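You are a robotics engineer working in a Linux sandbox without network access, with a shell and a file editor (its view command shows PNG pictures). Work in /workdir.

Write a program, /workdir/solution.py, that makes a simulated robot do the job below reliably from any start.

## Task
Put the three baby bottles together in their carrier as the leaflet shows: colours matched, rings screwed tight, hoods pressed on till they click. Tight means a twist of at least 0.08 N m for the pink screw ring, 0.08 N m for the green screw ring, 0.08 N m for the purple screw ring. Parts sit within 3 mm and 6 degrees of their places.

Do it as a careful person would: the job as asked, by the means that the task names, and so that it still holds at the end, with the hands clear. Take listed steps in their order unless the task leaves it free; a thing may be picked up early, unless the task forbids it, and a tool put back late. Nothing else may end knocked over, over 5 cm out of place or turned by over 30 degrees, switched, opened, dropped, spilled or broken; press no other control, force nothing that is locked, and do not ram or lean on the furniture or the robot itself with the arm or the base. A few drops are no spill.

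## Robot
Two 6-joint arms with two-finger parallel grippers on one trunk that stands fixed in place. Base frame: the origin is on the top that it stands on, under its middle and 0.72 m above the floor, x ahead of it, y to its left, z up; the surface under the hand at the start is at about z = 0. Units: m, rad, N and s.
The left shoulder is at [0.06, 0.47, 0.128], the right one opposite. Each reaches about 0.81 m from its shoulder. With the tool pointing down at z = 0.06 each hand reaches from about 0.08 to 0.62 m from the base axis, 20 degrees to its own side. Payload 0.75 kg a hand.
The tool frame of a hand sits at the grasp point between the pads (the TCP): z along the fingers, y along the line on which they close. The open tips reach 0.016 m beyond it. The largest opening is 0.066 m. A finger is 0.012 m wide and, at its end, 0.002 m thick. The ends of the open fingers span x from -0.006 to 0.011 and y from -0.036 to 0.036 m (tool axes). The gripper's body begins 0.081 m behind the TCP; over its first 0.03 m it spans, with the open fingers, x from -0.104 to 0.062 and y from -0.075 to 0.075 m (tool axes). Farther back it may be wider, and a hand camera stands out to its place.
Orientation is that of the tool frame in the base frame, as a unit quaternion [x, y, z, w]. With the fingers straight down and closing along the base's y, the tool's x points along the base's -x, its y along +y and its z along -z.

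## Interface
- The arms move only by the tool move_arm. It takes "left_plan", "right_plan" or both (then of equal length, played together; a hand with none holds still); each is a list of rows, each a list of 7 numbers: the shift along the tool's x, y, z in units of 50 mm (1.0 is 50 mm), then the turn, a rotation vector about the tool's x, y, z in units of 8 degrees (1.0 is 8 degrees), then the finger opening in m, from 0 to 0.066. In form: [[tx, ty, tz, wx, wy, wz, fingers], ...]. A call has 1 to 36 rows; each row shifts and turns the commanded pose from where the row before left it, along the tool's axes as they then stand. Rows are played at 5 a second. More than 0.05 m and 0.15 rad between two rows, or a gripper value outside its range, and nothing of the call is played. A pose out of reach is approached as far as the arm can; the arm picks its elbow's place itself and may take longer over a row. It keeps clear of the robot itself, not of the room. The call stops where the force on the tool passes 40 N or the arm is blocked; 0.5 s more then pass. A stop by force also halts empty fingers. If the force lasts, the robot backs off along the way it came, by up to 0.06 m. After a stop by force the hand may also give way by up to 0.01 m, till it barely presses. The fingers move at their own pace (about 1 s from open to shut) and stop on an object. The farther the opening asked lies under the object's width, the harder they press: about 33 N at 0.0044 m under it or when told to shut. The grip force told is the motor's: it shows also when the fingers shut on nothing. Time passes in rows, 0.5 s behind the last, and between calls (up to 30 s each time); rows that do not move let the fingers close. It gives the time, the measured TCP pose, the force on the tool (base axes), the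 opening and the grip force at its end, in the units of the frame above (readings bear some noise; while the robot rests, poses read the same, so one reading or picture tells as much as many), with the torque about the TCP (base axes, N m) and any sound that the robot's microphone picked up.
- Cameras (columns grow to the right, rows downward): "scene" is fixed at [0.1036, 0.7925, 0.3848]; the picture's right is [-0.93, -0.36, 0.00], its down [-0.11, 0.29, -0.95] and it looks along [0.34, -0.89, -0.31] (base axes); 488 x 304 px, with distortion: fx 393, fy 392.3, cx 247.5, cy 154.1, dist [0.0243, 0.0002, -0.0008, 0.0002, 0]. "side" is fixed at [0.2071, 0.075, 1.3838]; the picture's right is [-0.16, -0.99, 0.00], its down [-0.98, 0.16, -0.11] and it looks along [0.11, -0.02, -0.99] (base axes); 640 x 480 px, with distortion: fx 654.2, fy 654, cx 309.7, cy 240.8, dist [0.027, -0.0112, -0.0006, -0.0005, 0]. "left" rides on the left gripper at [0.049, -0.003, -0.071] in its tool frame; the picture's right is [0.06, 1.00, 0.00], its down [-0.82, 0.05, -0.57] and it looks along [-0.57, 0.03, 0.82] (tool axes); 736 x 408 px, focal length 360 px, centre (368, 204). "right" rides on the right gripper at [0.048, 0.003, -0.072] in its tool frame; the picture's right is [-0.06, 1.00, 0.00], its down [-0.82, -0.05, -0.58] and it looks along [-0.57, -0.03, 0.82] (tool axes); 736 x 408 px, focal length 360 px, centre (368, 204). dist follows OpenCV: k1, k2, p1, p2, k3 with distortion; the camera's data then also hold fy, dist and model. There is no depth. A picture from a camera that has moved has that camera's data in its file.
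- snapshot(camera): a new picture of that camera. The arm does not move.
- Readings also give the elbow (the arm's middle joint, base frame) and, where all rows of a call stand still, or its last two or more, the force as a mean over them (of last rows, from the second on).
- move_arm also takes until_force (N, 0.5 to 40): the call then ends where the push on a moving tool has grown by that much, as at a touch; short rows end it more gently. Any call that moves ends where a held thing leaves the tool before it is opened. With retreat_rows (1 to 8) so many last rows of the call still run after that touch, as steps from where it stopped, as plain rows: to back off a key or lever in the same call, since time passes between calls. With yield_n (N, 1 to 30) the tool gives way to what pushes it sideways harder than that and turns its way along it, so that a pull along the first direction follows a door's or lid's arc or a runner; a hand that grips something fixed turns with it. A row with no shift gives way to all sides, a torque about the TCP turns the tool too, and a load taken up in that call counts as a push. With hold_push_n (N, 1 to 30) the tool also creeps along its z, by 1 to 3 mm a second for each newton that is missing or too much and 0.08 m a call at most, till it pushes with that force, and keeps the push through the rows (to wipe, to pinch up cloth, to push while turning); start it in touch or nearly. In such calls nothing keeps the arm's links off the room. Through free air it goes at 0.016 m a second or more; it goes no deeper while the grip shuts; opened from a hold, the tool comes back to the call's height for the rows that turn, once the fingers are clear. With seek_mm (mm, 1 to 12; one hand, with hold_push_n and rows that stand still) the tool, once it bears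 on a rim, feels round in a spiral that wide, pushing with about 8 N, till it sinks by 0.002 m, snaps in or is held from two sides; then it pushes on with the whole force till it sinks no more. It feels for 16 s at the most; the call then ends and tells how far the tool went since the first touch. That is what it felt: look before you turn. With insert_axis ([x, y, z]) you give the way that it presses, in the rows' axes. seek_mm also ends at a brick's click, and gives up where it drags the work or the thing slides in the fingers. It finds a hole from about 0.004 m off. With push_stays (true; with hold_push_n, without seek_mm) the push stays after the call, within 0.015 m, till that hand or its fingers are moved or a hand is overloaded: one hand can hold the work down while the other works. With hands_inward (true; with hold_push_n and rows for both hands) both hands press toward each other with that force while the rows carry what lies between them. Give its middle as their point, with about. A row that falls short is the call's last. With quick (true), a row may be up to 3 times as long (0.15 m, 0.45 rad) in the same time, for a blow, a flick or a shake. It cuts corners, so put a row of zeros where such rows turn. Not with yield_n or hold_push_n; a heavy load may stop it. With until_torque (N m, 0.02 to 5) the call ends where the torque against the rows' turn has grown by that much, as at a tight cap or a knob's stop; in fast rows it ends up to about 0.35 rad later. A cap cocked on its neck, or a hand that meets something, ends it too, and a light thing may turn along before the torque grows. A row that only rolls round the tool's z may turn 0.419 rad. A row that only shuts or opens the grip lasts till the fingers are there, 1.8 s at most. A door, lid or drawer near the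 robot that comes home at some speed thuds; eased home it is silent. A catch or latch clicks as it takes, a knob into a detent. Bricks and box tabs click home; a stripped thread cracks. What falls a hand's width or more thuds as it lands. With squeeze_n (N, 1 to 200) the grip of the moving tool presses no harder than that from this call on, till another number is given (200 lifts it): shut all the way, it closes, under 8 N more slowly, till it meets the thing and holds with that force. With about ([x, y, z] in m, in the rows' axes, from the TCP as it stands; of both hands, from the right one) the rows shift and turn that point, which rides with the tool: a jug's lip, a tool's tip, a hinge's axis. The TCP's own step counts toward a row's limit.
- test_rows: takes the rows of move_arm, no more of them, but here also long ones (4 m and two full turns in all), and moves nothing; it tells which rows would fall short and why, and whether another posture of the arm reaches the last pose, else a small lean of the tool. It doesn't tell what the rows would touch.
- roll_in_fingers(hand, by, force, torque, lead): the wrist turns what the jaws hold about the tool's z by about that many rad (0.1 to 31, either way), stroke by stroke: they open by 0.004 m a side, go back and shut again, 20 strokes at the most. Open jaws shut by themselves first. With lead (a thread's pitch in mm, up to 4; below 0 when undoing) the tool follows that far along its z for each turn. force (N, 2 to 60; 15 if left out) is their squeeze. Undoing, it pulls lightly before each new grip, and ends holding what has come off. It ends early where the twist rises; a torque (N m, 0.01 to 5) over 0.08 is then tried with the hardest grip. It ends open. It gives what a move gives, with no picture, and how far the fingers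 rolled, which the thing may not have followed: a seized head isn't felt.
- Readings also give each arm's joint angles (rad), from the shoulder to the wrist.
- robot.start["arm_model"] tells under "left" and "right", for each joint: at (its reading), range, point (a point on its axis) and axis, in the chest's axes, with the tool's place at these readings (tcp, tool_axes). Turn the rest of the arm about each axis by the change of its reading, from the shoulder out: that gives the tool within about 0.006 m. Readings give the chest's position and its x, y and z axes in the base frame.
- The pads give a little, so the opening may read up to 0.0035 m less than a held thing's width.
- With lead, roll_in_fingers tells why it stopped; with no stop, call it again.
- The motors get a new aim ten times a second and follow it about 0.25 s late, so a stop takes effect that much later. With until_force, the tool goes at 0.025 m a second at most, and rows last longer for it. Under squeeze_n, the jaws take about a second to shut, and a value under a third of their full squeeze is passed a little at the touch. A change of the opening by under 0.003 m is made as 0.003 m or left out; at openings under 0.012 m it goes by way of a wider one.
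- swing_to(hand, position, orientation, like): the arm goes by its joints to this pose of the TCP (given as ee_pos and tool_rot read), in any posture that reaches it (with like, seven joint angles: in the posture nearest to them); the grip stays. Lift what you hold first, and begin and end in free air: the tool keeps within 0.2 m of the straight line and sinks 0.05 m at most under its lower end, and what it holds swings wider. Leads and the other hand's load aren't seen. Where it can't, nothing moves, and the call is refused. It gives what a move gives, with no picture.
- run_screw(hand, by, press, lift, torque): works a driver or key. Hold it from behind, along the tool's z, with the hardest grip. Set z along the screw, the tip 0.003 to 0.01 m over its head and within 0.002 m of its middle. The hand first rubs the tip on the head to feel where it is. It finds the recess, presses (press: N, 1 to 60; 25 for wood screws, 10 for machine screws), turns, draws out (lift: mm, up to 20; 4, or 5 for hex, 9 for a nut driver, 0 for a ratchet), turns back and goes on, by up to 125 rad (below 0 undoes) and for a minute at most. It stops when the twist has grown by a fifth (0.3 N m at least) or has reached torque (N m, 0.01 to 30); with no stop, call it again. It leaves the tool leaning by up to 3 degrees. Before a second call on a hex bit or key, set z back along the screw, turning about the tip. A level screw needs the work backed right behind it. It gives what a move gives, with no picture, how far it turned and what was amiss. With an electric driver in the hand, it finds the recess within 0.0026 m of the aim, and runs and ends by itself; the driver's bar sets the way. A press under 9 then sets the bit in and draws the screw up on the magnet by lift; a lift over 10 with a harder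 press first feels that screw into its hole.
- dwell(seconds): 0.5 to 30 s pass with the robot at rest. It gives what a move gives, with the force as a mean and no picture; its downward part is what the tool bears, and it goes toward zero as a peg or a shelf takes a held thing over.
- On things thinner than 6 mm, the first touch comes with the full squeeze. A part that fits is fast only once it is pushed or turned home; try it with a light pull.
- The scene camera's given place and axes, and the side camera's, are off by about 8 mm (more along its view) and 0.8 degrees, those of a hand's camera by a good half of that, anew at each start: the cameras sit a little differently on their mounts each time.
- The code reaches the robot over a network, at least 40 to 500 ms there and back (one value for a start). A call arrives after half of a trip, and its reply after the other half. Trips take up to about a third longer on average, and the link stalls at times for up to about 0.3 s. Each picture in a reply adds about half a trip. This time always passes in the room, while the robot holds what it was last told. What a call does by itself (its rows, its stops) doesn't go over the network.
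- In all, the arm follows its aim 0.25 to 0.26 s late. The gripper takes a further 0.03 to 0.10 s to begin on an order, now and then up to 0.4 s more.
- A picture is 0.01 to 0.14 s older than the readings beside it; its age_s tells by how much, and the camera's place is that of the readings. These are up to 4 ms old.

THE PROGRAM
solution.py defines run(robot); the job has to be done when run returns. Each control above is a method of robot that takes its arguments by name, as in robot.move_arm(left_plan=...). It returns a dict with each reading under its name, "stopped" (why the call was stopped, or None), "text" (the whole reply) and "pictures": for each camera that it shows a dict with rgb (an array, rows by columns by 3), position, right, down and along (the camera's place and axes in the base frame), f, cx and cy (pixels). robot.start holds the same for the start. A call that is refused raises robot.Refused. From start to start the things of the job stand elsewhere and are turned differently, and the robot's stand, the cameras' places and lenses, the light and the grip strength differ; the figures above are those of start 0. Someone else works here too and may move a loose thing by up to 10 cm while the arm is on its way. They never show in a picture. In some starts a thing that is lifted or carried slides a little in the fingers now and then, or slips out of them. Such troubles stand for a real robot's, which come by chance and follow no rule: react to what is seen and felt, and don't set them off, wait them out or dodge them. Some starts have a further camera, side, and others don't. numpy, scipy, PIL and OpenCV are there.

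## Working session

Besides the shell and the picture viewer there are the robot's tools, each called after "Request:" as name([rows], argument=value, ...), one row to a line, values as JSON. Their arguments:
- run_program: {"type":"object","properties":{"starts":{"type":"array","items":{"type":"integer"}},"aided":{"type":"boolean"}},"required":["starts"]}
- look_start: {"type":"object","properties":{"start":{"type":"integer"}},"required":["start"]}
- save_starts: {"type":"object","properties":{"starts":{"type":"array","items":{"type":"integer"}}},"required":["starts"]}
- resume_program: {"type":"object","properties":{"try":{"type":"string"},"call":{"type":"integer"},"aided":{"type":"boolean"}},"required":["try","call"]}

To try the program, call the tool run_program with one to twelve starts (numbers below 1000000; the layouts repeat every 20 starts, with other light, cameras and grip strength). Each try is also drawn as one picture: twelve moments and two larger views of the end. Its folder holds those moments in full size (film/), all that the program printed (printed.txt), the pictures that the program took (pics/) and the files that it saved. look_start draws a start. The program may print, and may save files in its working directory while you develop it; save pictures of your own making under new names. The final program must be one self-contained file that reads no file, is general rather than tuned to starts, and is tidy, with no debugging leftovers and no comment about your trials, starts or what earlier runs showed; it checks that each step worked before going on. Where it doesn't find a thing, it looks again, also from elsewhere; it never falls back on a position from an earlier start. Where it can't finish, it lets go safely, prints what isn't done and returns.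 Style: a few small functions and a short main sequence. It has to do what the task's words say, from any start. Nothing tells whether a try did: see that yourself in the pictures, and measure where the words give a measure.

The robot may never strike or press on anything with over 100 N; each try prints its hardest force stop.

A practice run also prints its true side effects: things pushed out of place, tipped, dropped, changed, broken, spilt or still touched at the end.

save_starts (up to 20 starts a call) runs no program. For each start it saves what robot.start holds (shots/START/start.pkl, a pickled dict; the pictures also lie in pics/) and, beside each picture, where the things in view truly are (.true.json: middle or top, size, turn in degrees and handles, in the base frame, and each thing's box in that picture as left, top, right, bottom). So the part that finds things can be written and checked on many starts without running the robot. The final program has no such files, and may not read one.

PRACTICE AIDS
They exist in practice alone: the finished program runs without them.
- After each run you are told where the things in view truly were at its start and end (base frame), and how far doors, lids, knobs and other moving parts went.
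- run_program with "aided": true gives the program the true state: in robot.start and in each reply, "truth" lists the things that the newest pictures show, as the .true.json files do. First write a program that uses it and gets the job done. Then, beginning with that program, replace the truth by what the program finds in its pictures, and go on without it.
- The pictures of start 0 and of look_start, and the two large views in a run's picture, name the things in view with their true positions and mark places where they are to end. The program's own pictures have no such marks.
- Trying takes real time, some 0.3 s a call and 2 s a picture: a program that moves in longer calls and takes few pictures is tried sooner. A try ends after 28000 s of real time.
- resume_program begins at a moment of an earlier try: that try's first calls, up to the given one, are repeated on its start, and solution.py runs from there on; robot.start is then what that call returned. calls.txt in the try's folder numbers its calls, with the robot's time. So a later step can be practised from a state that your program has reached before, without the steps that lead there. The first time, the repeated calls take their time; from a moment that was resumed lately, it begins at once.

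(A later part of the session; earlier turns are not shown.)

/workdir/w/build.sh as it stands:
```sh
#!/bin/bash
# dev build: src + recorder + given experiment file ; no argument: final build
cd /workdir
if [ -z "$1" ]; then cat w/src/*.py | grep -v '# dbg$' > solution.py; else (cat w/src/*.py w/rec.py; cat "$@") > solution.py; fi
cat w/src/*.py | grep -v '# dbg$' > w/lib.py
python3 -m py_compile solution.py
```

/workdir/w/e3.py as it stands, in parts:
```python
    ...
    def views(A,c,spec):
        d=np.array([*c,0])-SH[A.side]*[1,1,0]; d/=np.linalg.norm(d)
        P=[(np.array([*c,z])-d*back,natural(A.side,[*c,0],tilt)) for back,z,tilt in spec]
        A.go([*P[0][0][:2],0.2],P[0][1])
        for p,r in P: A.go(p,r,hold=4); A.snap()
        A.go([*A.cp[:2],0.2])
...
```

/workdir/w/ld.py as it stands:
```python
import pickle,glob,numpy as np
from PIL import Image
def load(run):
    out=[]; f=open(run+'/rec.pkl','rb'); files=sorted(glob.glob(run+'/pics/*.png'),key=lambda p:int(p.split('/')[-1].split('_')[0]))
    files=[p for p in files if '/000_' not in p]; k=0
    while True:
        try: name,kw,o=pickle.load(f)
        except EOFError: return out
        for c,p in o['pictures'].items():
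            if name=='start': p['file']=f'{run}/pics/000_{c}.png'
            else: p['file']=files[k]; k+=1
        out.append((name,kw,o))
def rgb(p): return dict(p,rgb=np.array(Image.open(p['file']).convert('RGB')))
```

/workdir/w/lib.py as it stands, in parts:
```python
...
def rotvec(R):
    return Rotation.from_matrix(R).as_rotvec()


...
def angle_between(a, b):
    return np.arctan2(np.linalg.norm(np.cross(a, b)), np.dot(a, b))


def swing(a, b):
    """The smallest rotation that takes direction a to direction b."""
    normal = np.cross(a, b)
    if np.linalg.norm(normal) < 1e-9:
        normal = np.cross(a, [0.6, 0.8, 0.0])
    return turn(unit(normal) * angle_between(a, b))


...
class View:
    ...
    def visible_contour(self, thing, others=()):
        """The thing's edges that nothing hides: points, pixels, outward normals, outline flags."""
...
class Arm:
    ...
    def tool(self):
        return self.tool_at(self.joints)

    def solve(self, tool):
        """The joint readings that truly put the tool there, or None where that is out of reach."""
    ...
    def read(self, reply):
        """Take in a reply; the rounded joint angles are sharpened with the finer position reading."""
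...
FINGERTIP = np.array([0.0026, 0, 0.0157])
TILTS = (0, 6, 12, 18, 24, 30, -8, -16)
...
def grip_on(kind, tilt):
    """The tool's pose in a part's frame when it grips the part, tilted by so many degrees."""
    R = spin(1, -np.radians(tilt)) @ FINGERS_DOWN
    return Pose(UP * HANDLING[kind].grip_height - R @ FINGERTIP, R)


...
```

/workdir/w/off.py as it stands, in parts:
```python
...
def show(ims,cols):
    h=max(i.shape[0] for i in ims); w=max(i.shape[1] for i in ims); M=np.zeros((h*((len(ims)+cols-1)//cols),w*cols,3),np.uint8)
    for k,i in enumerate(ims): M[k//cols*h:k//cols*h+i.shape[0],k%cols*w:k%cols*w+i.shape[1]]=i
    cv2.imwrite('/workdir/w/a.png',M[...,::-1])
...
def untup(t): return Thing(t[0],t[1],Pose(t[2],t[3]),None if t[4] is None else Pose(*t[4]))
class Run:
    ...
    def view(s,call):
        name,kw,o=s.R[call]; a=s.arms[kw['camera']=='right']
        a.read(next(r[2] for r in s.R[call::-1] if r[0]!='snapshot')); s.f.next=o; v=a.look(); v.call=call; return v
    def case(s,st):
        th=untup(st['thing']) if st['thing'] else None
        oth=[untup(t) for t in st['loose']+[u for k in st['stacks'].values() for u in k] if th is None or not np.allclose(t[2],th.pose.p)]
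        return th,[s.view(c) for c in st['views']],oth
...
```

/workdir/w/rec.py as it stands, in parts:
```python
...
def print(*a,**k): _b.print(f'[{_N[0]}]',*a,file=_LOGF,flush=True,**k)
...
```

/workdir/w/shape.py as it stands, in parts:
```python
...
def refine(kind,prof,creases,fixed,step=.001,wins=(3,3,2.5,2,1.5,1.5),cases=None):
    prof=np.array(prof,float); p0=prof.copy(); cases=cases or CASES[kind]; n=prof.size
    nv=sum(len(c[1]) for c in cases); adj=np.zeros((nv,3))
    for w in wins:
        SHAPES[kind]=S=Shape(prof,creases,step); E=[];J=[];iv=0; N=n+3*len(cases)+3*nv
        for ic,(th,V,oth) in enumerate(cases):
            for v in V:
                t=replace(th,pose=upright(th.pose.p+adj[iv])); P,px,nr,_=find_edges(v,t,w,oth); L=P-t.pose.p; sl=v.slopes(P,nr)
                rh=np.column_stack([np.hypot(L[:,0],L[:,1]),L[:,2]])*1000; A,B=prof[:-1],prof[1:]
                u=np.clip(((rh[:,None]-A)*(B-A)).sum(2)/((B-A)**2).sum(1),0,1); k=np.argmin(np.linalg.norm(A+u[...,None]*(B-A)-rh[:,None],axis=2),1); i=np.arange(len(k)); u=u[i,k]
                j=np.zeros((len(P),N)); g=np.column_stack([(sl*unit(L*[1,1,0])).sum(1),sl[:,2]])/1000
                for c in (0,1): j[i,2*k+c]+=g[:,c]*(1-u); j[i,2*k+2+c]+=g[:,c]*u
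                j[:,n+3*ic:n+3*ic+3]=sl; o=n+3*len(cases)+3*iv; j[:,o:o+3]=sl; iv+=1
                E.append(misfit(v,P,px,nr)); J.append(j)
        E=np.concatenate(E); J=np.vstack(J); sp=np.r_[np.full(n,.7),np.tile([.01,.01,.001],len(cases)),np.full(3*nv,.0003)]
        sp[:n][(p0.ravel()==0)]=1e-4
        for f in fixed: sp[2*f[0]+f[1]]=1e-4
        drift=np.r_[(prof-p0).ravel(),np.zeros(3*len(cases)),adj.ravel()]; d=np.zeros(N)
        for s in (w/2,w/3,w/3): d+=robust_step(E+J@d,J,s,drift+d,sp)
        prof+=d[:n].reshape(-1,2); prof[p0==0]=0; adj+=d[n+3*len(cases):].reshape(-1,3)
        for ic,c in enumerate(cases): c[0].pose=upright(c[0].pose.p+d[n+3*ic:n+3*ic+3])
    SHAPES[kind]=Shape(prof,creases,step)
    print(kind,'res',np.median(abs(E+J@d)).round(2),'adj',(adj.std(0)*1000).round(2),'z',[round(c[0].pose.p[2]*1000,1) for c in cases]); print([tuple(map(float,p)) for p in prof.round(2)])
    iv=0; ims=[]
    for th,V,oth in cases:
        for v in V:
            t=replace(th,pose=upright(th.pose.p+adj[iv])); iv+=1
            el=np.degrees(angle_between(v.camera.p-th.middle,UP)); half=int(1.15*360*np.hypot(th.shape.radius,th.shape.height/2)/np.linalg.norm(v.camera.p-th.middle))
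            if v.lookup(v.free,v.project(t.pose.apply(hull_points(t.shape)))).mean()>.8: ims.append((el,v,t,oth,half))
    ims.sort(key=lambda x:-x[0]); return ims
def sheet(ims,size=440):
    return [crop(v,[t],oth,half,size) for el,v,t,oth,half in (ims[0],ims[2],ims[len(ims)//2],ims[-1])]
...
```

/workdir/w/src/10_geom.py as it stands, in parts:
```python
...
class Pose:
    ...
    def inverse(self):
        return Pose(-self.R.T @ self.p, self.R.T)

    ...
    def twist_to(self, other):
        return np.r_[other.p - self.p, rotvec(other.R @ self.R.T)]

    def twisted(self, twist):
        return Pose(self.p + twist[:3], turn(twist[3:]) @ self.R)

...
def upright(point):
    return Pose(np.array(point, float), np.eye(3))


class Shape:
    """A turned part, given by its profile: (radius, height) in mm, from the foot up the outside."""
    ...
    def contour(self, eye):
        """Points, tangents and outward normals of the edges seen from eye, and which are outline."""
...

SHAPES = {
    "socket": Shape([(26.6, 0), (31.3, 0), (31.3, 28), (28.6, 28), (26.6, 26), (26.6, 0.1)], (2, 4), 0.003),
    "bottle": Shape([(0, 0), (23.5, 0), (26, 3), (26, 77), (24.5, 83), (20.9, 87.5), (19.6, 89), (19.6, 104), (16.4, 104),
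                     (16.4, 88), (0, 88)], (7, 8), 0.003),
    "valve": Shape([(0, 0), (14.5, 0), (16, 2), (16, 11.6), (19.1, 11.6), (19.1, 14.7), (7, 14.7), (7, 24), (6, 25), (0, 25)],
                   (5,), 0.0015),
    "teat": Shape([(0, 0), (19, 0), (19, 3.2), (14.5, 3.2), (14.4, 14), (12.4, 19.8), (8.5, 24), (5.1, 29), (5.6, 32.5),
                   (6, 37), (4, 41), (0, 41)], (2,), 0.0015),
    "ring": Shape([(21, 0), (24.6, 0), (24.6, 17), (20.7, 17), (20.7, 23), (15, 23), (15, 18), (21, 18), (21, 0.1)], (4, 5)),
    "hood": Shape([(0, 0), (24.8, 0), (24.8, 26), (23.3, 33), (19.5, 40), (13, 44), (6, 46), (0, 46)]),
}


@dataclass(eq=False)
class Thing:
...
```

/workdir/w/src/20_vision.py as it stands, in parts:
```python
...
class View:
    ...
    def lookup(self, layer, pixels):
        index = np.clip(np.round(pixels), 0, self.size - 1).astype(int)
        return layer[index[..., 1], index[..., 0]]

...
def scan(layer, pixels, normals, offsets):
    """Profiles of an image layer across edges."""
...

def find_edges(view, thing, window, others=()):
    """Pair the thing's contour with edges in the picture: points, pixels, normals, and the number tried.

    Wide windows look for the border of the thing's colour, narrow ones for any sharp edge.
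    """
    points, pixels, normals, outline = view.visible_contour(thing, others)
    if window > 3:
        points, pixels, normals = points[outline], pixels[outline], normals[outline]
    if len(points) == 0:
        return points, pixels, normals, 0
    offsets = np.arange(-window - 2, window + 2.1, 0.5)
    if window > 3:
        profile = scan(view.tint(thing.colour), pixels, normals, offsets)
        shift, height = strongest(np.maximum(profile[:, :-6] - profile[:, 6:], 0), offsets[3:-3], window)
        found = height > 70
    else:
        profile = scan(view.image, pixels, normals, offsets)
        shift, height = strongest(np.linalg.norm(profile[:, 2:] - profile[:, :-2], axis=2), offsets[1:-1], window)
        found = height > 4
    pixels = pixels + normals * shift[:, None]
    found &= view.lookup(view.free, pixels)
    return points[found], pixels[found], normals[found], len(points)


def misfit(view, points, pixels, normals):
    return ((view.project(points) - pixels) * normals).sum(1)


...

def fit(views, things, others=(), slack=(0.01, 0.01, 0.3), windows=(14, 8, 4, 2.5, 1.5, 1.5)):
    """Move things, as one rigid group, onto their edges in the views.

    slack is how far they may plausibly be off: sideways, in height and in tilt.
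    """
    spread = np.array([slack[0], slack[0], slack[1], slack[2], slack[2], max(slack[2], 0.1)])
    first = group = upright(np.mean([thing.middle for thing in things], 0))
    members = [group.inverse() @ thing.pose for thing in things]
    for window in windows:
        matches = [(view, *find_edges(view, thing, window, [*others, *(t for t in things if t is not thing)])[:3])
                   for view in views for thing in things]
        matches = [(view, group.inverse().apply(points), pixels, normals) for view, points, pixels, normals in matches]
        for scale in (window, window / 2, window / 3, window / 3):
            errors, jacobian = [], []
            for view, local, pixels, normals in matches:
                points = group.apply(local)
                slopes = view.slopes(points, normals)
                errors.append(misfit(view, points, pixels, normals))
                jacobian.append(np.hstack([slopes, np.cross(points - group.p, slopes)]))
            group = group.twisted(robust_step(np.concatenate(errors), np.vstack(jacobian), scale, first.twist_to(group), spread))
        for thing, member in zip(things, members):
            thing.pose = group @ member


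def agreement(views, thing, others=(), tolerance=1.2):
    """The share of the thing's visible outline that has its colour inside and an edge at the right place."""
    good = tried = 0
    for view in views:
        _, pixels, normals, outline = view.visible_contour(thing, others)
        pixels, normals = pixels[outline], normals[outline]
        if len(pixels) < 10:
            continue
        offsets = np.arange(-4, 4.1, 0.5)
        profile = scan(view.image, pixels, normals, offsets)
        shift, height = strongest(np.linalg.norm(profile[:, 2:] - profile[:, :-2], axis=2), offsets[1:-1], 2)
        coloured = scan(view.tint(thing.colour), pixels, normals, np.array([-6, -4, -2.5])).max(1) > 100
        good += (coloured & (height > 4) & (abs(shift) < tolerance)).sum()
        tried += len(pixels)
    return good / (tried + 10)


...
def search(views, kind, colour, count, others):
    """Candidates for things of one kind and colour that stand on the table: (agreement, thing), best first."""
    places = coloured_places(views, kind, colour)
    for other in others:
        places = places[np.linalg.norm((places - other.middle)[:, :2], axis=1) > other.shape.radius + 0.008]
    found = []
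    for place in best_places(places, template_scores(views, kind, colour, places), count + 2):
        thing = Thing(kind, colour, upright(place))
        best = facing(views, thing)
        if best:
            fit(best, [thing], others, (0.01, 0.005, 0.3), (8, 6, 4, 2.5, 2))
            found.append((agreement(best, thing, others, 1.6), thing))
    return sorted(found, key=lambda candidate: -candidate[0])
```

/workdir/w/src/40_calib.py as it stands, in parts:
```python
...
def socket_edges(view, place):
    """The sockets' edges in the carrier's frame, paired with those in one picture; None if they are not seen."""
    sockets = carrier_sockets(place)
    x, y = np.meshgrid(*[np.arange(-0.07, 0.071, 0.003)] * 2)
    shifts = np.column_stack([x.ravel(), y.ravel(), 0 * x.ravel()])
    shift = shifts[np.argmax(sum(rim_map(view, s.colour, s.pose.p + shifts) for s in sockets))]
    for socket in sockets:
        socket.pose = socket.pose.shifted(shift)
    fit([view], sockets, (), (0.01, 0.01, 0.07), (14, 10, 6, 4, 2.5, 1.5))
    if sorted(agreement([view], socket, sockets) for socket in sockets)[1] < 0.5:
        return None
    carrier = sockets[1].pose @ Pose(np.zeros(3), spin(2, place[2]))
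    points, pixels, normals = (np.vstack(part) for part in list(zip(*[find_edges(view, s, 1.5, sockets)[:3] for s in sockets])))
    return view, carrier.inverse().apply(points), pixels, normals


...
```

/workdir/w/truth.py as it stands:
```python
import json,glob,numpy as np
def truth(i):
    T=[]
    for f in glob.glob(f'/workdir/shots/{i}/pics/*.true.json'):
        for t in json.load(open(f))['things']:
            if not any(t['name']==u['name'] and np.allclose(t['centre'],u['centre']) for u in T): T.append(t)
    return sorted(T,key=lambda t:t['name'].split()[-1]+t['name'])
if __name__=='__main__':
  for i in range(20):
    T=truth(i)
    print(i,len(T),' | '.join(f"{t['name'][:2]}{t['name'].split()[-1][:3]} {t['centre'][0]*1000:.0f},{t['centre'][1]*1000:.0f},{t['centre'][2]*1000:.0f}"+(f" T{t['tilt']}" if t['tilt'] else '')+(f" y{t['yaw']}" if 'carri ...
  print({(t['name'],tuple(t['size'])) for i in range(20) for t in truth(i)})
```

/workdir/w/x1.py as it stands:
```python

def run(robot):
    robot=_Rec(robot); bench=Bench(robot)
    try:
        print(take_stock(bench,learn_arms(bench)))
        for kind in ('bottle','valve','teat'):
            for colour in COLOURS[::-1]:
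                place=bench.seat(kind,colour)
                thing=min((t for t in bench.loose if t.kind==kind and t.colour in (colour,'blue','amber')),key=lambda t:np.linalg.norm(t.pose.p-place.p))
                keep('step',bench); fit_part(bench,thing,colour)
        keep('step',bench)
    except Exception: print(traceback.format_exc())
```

View /workdir/w/a.png

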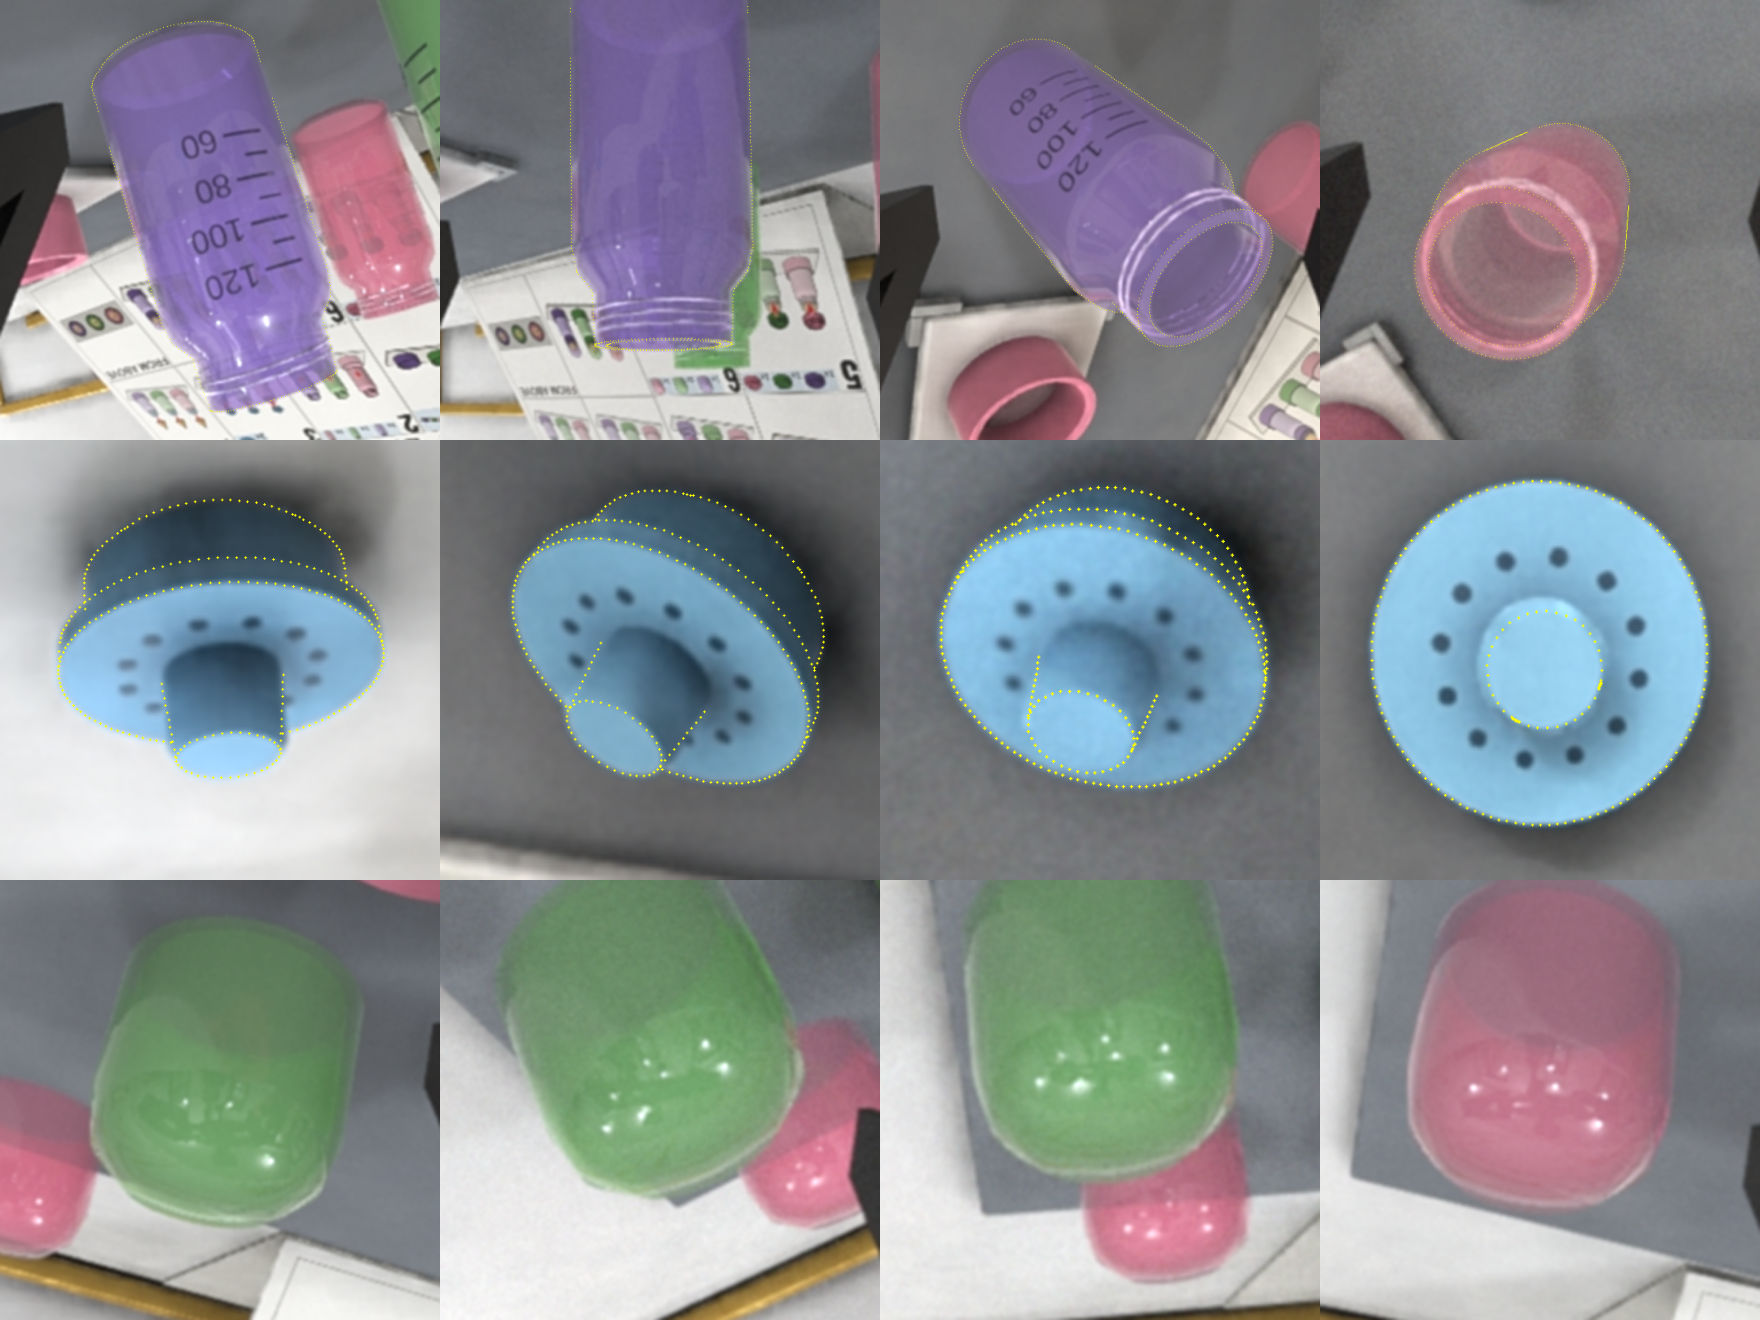

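```bash
cd /workdir/w; cat > t.py <<'E'
from shape import *
out=[]
out+=sheet(refine('hood',[(0, 0), (24.5, 0), (24.5, 27.5), (22,38),(13.5, 45), (0, 46.5)],(),[],wins=(3,2,2,2,1.5,1.5)))
refine('valve',[(0, 0), (14.2, 0), (15.9, 2), (15.9, 11.3), (19.2, 11.3), (19.2, 14.5), (7, 14.5), (7, 24),(6,25.3), (0, 25.3)],(5,8),[])
cases=[]
for d in sorted(glob.glob('/workdir/runs/009_start*')):
    r=Run(d); st=r.S[0]; V=[r.view(c) for c in st['views'][:19]]
    for s in st['stacks'].values():
        t=untup(s[0]); cases.append((t,[v for v in V if np.linalg.norm(v.camera.p-t.middle)<.27 and len(v.visible_contour(t)[0])>80],[]))
out+=sheet(refine('socket',[(26.6, 0), (31.3, 0), (31.3, 28), (28.6, 28), (26.6, 26), (26.6, 0.1)],(2,3,4),[(0,0),(5,0),(5,1)],.002,(1.5,1.5,1.5,1.2),cases))
show(out,4)
E
python3 t.py
```

```text
hood res 0.31 adj [0.24 0.18 0.24] z [np.float64(8.1), np.float64(9.3), np.float64(7.8)]
[(0.0, 0.0), (24.39, 0.0), (24.37, 27.7), (21.86, 37.9), (14.03, 44.44), (0.0, 46.5)]
valve res 0.14 adj [0.21 0.18 0.2 ] z [np.float64(1.4), np.float64(8.2), np.float64(8.6)]
[(0.0, 0.0), (14.04, 0.0), (15.9, 1.95), (15.84, 11.3), (19.08, 11.15), (19.25, 14.33), (6.99, 14.5), (6.98, 23.89), (6.03, 25.42), (0.0, 25.3)]
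socket res 0.21 adj [0.1  0.13 0.13] z [np.float64(16.3), np.float64(16.3), np.float64(16.5), np.float64(16.6), np.float64(16.4), np.float64(16.5), np.float64(16.6), np.float64(16.3), np.float64(16.1)]
[(26.6, 0.0), (31.48, 0.0), (31.36, 27.44), (28.56, 28.36), (26.61, 25.81), (26.6, 0.1)]
```

View /workdir/w/a.png

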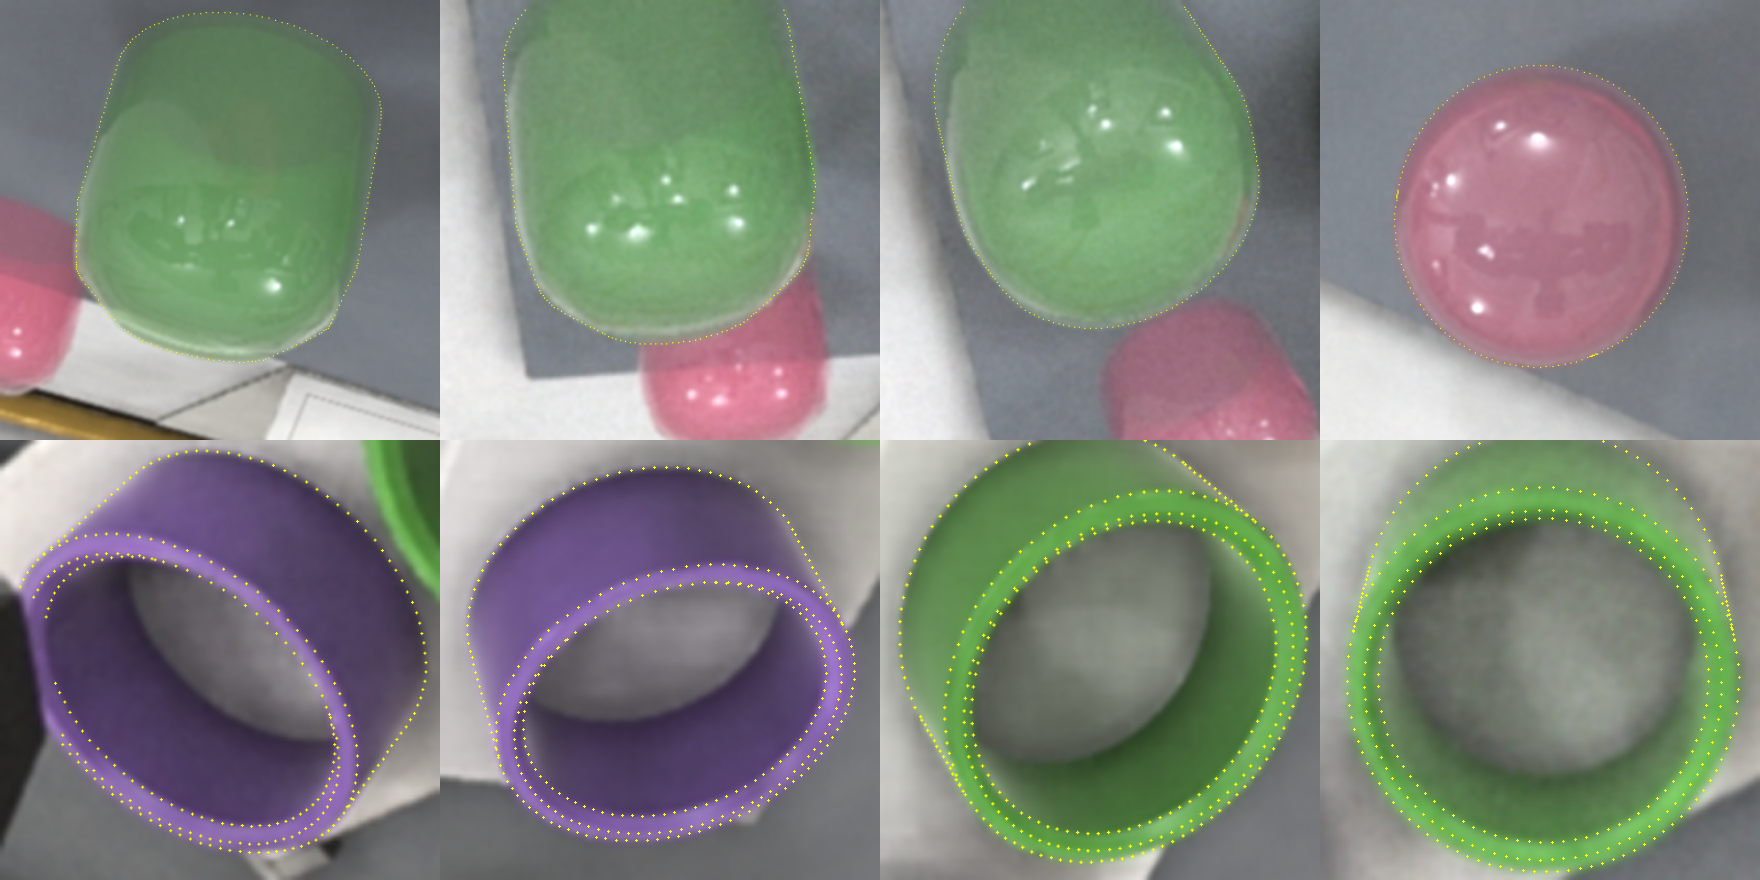

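```bash
cd /workdir/w; python3 - <<'E'
s=open('src/10_geom.py').read()
a=s.index("SHAPES = {"); b=s.index("@dataclass(eq=False)")
s=s[:a]+'''SHAPES = {
    "socket": Shape([(26.6, 0), (31.4, 0), (31.4, 27.8), (28.5, 28.2), (26.6, 25.5), (26.6, 0.1)], (2, 3), 0.003),
    "bottle": Shape([(0, 0), (23.3, 0), (26, 3), (26, 76.8), (24.5, 83), (21, 87.5), (19.9, 89), (19.55, 104.1), (16.3, 104.1),
                     (16.3, 88), (0, 88)], (7, 8), 0.0025),
    "valve": Shape([(0, 0), (14.1, 0), (15.9, 2), (15.9, 11.3), (19.1, 11.3), (19.2, 14.4), (7, 14.4), (7, 24), (6, 25.4), (0, 25.4)],
                   (5, 8), 0.0012),
    "teat": Shape([(0, 0), (18.9, 0), (19.2, 3.4), (14.35, 3.4), (14.35, 13.8), (12.5, 19.5), (8.65, 24), (5.2, 29.2), (6, 36.6),
                   (4.05, 41), (0, 41)], (2, 9), 0.0012),
    "ring": Shape([(21, 0), (24.4, 0), (24.9, 15.8), (20.7, 17), (20.8, 22.7), (15, 22.7), (15, 18), (21, 18), (21, 0.1)], (4, 5), 0.0015),
    "hood": Shape([(0, 0), (24.4, 0), (24.4, 27.7), (21.9, 37.9), (14, 44.5), (0, 46.3)], (), 0.001),
}


'''+s[b:]
open('src/10_geom.py','w').write(s)

s=open('src/20_vision.py').read()
a=s.index("def find_edges("); b=s.index("def misfit(")
s=s[:a]+'''def edge_options(view, thing, window, others=()):
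    """Where the thing's edges might be, up to window pixels off its contour.

    Gives the contour's points, pixels and normals, and for each a few shifts with their likelihoods.
    """
    points, pixels, normals, _ = view.visible_contour(thing, others)
    if len(points) == 0:
        return points, pixels, normals, np.zeros((0, 4)), np.zeros((0, 4))
    offsets = np.arange(-window - 5, window + 5.1, 0.5)
    profile = scan(view.image, pixels, normals, offsets)
    steps = np.linalg.norm(profile[:, 11:-7] - profile[:, 7:-11], axis=2) * 0 + np.linalg.norm(profile[:, 10:-8] - profile[:, 8:-10], axis=2)
    before, step, after = steps[:, :-2], steps[:, 1:-1], steps[:, 2:]
    shifts = offsets[10:-10] + 0.25 * (before - after) / np.minimum(before - 2 * step + after, -1e-6)
    tint = scan(view.tint(thing.colour), pixels, normals, offsets) / 255
    inside, outside = np.maximum(tint[:, :-20], tint[:, 6:-14]), tint[:, 14:-6]
    likely = ((step >= before) & (step > after)) * step ** 2 / (step ** 2 + 25) * (0.15 + 0.85 * inside) * (1 - 0.4 * outside)
    likely *= view.lookup(view.free, pixels[:, None] + normals[:, None] * offsets[10:-10, None])
    best = np.argsort(-likely, axis=1)[:, :4]
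    return points, pixels, normals, np.take_along_axis(shifts, best, 1).clip(-99, 99), np.take_along_axis(likely, best, 1)


def find_edges(view, thing, others=()):
    """Pair the contour of a well fitted thing with the picture's edges: points, pixels and normals."""
    points, pixels, normals, shifts, likely = edge_options(view, thing, 2, others)
    likely = likely * np.exp(-shifts ** 2 / 4)
    shift, found = np.take_along_axis(shifts, likely.argmax(1)[:, None], 1), likely.max(1) > 0.15
    return points[found], (pixels + normals * shift)[found], normals[found]


'''.replace("np.linalg.norm(profile[:, 11:-7] - profile[:, 7:-11], axis=2) * 0 + ","")+s[b:]
a=s.index("def fit("); b=s.index("def agreement(")
s=s[:a]+'''def best_twist(shifts, likely, jacobian, drift, spread, window, tries):
    """The small motion that lays a contour onto the most edges, climbed to from many random first guesses."""
    random = np.random.default_rng(0)
    twists = random.normal(size=(tries, 6)) * spread
    reach = np.r_[0, random.uniform(0, 0.6 * window, tries - 1)]
    twists *= np.minimum(reach / np.sqrt(((twists @ jacobian.T) ** 2).mean(1)), 2)[:, None]
    shifts, likely, products = shifts.astype(np.float32), likely.astype(np.float32), jacobian[:, :, None] * jacobian[:, None]
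    stiffness = 2 * spread ** -2.0
    for decay in (0.6, 0.4, 0.3, 0.2, 0.1, 0.05, 0, 0):
        scale = (1 + reach * decay)[:, None].astype(np.float32)
        misses = shifts - (twists @ jacobian.T).astype(np.float32)[..., None]
        pull = likely / (scale[..., None] * (1 + (misses / scale[..., None]) ** 2)) ** 2
        normal = np.tensordot(pull.sum(2), products, 1) + np.diag(stiffness)
        twists += np.linalg.solve(normal, ((pull * misses).sum(2) @ jacobian - (twists + drift) * stiffness)[..., None])[..., 0]
    misses = shifts - (twists @ jacobian.T)[..., None]
    scores = (likely * np.exp(-misses ** 2 / 1.5)).max(2).sum(1) - (stiffness * (twists + drift) ** 2).sum(1)
    return twists[scores.argmax()]


def fit(views, things, others, spread, window, pivot=None):
    """Move things, as one rigid group, onto their edges in the views.

    spread is how far they may plausibly be off, along and about the pivot's axes; window is that in pixels.
    """
    first = group = pivot or upright(np.mean([thing.middle for thing in things], 0))
    members = [group.inverse() @ thing.pose for thing in things]
    for size, tries in ((window, 80), (window / 2, 30), (3, 8), (2, 1)):
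        shifts, likely, jacobian = [], [], []
        for view, thing in itertools.product(views, things):
            points, _, normals, *options = edge_options(view, thing, round(size), [*others, *(t for t in things if t is not thing)])
            slopes = view.slopes(points, normals)
            jacobian.append(np.hstack([slopes @ first.R, np.cross(points - group.p, slopes) @ first.R]))
            shifts.append(options[0])
            likely.append(options[1])
        shifts, likely, jacobian = map(np.vstack, (shifts, likely, jacobian))
        if len(shifts) < 10:
            return
        some = slice(0, None, 1 + len(shifts) * tries // 40000)
        drift = (first.twist_to(group).reshape(2, 3) @ first.R).ravel()
        twist = best_twist(shifts[some], likely[some], jacobian[some], drift, np.array(spread), size, tries)
        group = group.twisted((twist.reshape(2, 3) @ first.R.T).ravel())
        for thing, member in zip(things, members):
            thing.pose = group @ member


'''+s[b:]
s=s.replace("fit(best, [thing], others, (0.01, 0.005, 0.3), (8, 6, 4, 2.5, 2))","fit(best, [thing], others, (0.01, 0.01, 0.004, 0.25, 0.25, 0.01), 10)")
open('src/20_vision.py','w').write(s)
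s=open('src/40_calib.py').read()
s=s.replace("fit([view], sockets, (), (0.01, 0.01, 0.07), (14, 10, 6, 4, 2.5, 1.5))","fit([view], sockets, (), (0.01, 0.01, 0.01, 0.07, 0.07, 0.1), 16)").replace("find_edges(view, s, 1.5, sockets)[:3]","find_edges(view, s, sockets)")
open('src/40_calib.py','w').write(s)
E
./build.sh w/x1.py; python3 t_cal.py ../runs/005_start0 ../runs/005_start9 | cut -c1-200
```

```text
../runs/005_start0 0.6127908546629602 [0.372  0.018  6.2134] [116, 115] [np.float64(0.04949079058782635), np.float64(0.07003746478284545)] 0.4551365375518799
[544, 542, 441, 466, 466, 399, 411, 385, 408, 410, 527, 480, 446, 424, 335, 372, 287, 358, 452] 2.0541675090789795
[ 0.3863 -0.0121  6.2789] 0.33838028326161573 2.626978635787964
[544, 541, 441, 468, 466, 399, 409, 387, 407, 410, 529, 481, 445, 427, 337, 369, 287, 357, 451] 4.017446517944336
[ 0.3863 -0.0121  6.2789] 0.3395276171208617 4.606091737747192
[  5.    0.7   0.7 -34.3 -37.8 -39.8  -2.6   1.5   1.6   0.2   3.8  -3.5   5.3  -7.3  -0.6   2.1  -2.9]
[-20.   -1.5  -3.2  38.4  29.3  18.9   2.5  -1.5  -0.5   2.1   3.4  -0.6   1.8   4.9  -2.5  -1.3   3.3]
pink bottle 0.76 [ 2.9 -1.9 -0.3] t1/0 | 0.29 [ 118.1 -416.6   -1.3] t5/0 | 0.25 [ 103.2 -526.5   -1.9] t6/0
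green bottle 0.88 [ 3.6 -2.5 -0.9] t0/0 | 0.57 [ 8.3  4.9 -3.9] t1/0 | 0.30 [  20.5 -414.2   -1. ] t4/0
purple bottle 0.94 [ 2.5 -1.9 -0.6] t0/0 | 0.29 [ -82.1 -461.1    1.1] t2/0 | 0.25 [-189.2 -378.3   -0.3] t2/0
pink ring 0.92 [-0.6 -2.4 -0.8] t0/0 | 0.50 [ -17.7 -119.4   -1.2] t6/0 | 0.27 [  -7.2 -138.4   -3. ] t6/0
green ring 0.89 [-0.3 -1.5 -0.7] t1/0 | 0.53 [ 91.6 -67.9  -1.2] t2/0 | 0.26 [103.3 -96.9  -2.8] t10/0
purple ring 0.89 [-0.5 -1.5 -0.4] t0/0 | 0.52 [-105.6   81.8   -1.7] t3/0 | 0.48 [-165.3  666.3   -1.7] t12/0
pink hood 0.88 [-0.9 -2.8 -0.8] t2/0 | 0.48 [  5.8 -14.5  -5.9] t8/0 | 0.21 [-9.8 14.4  4.6] t8/0
green hood 0.94 [-0.2 -2.6 -0.8] t2/0 | 0.84 [ 1.  -5.9 -2.1] t4/0 | 0.03 [339.  532.3   2.1] t12/13
purple hood 0.86 [-0.7 -1.2  0.8] t12/13 | 0.60 [118.5 603.3  -1.5] t13/13 | 0.47 [ 35.5 636.5  -2.3] t11/13
blue valve 0.84 [ 2.4 -1.  -0.1] t0/0 | 0.83 [ 1.6 -1.8 -0.6] t0/0 | 0.82 [ 3.  -1.5 -0.8] t0/0 | 0.78 [ 7.9 -7.2  5.1] t6/0 | 0.49 [  4.1 -14.3   0.6] t18/0
amber teat 0.90 [ 1.9 -1.2  0.2] t0/0 | 0.87 [ 1.6 -1.6 -0.8] t0/0 | 0.86 [ 1.7 -0.8  0.4] t15/16 | 0.75 [4.7 1.9 2.4] t10/16 | 0.53 [ 3.3 -5.8 -3.2] t5/0
11.438665866851807
../runs/005_start9 0.6426696500019614 [ 0.376 -0.114  0.   ] [115, 110] [np.float64(0.07706074811347284), np.float64(0.10608149857417801)] 0.42189741134643555
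[517, 535, 413, 396, 411, 337, 363, 411, 405, 418, 532, 424, 507, 460, 369, 367, 362, 393, 455] 2.1327083110809326
[ 0.3875 -0.108   0.0056] 0.3385586843523266 2.7232773303985596
[516, 535, 411, 394, 412, 337, 366, 410, 406, 418, 530, 422, 506, 460, 369, 366, 362, 393, 455] 4.18750262260437
[ 0.3875 -0.108   0.0055] 0.33750649746586947 4.786245822906494
[-0.5 -4.8  4.1 16.3 -8.4 11.4 -0.7 -0.9  1.   7.   1.3 -2.5  4.6 -0.9 -0.4  6.9 -7.8]
[ -3.5  -2.6   3.4  17.4 -19.7  27.6   0.7   0.9   0.9  -0.1   4.   -2.7  -1.5  10.2 -10.4  -6.6   1.8]
pink bottle 0.81 [ 1.2  2.8 -0.7] t0/0 | 0.28 [  54.5 -442.3   -1.2] t3/0 | 0.24 [-126.4 -547.    -2.1] t5/0
green bottle 0.93 [ 1.2  2.4 -0.1] t0/0 | 0.38 [ 9.  11.2 -5.8] t0/0 | 0.31 [ -51.1 -452.    -2.2] t7/0
purple bottle 0.87 [ 0.7  2.3 -0.1] t0/0 | 0.26 [-212.6 -568.3   -3.6] t2/0 | 0.23 [-201.8 -395.4   -0.4] t1/0
pink ring 0.91 [ 3.2  2.7 -0.8] t0/0 | 0.58 [-134.1  -26.8    0.9] t4/0 | 0.23 [-129.5  -52.    -3. ] t16/0
green ring 0.77 [ 3.1  2.7 -0.7] t1/0 | 0.59 [-56.6  72.    0.2] t2/0 | 0.21 [-45.1  47.7   4. ] t10/0
purple ring 0.85 [2.9 1.8 0.2] t0/0 | 0.57 [ 30.6 884.8  -2.5] t24/0 | 0.50 [  -5.6 -165.7    1. ] t7/0
pink hood 0.92 [3.8 1.9 0.5] t1/0 | 0.63 [ 4.9 -4.8 -2.7] t5/0 | 0.25 [ 1.7 21.1  1.8] t7/0
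green hood 0.93 [3.6 2.7 0.1] t4/0 | 0.51 [ 1.9  6.3 -2.1] t6/0 | 0.29 [ 44.6 -31.4  -5.4] t13/0
purple hood 0.93 [3.8 1.8 0.4] t2/0 | 0.70 [-108.6  880.3   -5.1] t12/0 | 0.66 [-98.7 646.7  -2.9] t11/0
blue valve 0.87 [ 3.1  1.1 -0. ] t0/0 | 0.86 [ 2.3  1.6 -0.6] t1/0 | 0.85 [2.  1.6 0.7] t27/28
amber teat 0.95 [ 1.4  0.2 -0.6] t0/0 | 0.93 [ 1.5  1.3 -0.7] t0/0 | 0.85 [ 3.   1.3 -0.6] t0/0 | 0.50 [ 7.4 -5.3  4.8] t2/0 | 0.17 [12.6 21.4 -3.8] t9/0
11.724316358566284
```

```bash
cd /workdir/w; sed -i 's/P,px,nr,_=find_edges(v,t,w,oth)/P,px,nr=find_edges(v,t,oth)/' shape.py; cat > t.py <<'E'
from shape import *
cases=[]
for d in sorted(glob.glob('/workdir/runs/009_start*')):
    r=Run(d); st=r.S[0]; V=[r.view(c) for c in st['views'][:19]]
    for s in st['stacks'].values():
        t=untup(s[0]); cases.append((t,[v for v in V if len(v.visible_contour(t)[0])>80],[]))
for prof,cr,fx in (([(26.6, 0), (31.4, 0), (31.4, 27.8), (28.5, 28.2), (26.6, 25.5), (26.6, 0.1)],(2,3),[(0,0),(5,0),(5,1)]),
   ([(26.6, 0), (31.4, 0), (31.4, 27),(30.6,28), (28.5, 28), (26.6, 25), (26.6, 0.1)],(3,4),[(0,0),(6,0),(6,1)]),
   ([(26.6, 0), (31.4, 0), (31.4, 27.8), (28.5, 28.2), (26.6, 25.5), (26.6, 0.1)],(2,),[(0,0),(5,0),(5,1)])):
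    refine('socket',prof,cr,fx,.002,(1.5,1.5,1.5,1.2),cases)
E
python3 t.py | cut -c1-150
cat > t_hold.py <<'E'
from off import *
r=Run(sys.argv[1]); rng=np.random.default_rng(1)
for st in r.S:
    if st['tag']!='hold': continue
    th,V,oth=r.case(st); v=V[0]; out=[]
    h=v.tool.inverse()@th.pose; tilt=min(TILTS,key=lambda t:angle_between(grip_on(th.kind,t).inverse().axis,h.axis)); 
    if len(sys.argv)>2: tilt={69:0,71:0,93:0,95:0,122:12,124:12,144:0,146:0,172:-16,175:-16,200:12}[st['call']]
    nom=grip_on(th.kind,tilt).inverse(); pivot=v.tool@upright(FINGERTIP); t0=time.time()
    for k in range(6):
        tw=rng.normal(size=6)*[.0015,.0003,.002,.01,.07,0]*(k>0); P=upright(FINGERTIP)
        th.pose=v.tool@P.twisted(tw)@P.inverse()@nom
        fit(V,[th],(),(.002,.0006,.003,.03,.1,.01),24,pivot); h=v.tool.inverse()@th.pose
        out.append(np.r_[(h.p-nom.p)*1000,np.degrees(rotvec(swing(nom.axis,h.axis)))[:2],agreement(V,th,(),2)])
    out=np.array(out); print(st['call'],th.name,tilt,out[0].round(2),'spread',np.ptp(out,axis=0).round(1),round((time.time()-t0)/6,2))
E
python3 t_hold.py 008_start0 x
```

```text
socket res 0.3 adj [0.14 0.19 0.13] z [np.float64(16.4), np.float64(16.2), np.float64(16.3), np.float64(16.6), np.float64(16.2), np.float64(16.4), np.
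[(26.6, 0.0), (31.46, 0.0), (31.39, 27.44), (28.61, 28.94), (26.42, 25.16), (26.6, 0.1)]
socket res 0.29 adj [0.15 0.19 0.14] z [np.float64(16.4), np.float64(16.2), np.float64(16.3), np.float64(16.7), np.float64(16.3), np.float64(16.4), np
[(26.6, 0.0), (31.47, 0.0), (31.32, 27.51), (31.25, 27.57), (28.61, 28.89), (26.42, 25.09), (26.6, 0.1)]
socket res 0.23 adj [0.15 0.18 0.11] z [np.float64(16.4), np.float64(16.2), np.float64(16.2), np.float64(16.6), np.float64(16.3), np.float64(16.4), np
[(26.6, 0.0), (31.43, 0.0), (31.37, 27.46), (27.55, 27.34), (26.43, 25.14), (26.6, 0.1)]
69 purple bottle 0 [-0.17 -0.49 -1.71  0.37 -0.1   0.92] spread [0. 0. 0. 0. 0. 0.] 0.03
71 purple bottle 0 [-0.1  -0.46 -1.68  0.37 -0.05  0.8 ] spread [0. 0. 0. 0. 0. 0.] 0.03
93 purple bottle 0 [-3.65 -0.09 -2.75  0.08 -0.44  0.87] spread [0.7 0.1 4.8 0.3 1.5 0.2] 0.03
95 purple bottle 0 [-3.61 -0.09 -2.7   0.11 -0.36  0.86] spread [9.4 2.2 2.3 2.  5.8 0.4] 0.02
122 green bottle 12 [-1.51 -0.65  0.72  0.32 -1.07  0.63] spread [2.  2.  0.8 1.4 1.1 0.1] 0.02
124 green bottle 12 [-0.19  0.28  0.18 -0.22 -0.41  0.83] spread [0.1 0.3 4.7 0.2 1.  0.1] 0.03
144 pink bottle 0 [-1.92 -1.08 -0.34  0.69 -0.78  0.83] spread [0.5 0.4 0.1 0.2 0.3 0.1] 0.03
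146 pink bottle 0 [-1.02 -0.36 -0.51  0.29 -0.33  0.91] spread [3.3 1.2 2.1 0.9 3.7 0.2] 0.03
172 blue valve -16 [-0.6   0.01 -0.84 -0.01 -4.57  0.84] spread [0.  0.1 0.  0.3 0.2 0. ] 0.02
175 blue valve -16 [-0.69  0.07 -0.78 -0.18 -4.69  0.85] spread [0.  0.1 0.1 0.3 0.1 0. ] 0.02
200 blue valve 12 [-1.67  0.   -0.16 -0.05 -0.09  0.85] spread [0.  0.1 0.  0.4 0.  0. ] 0.02
```

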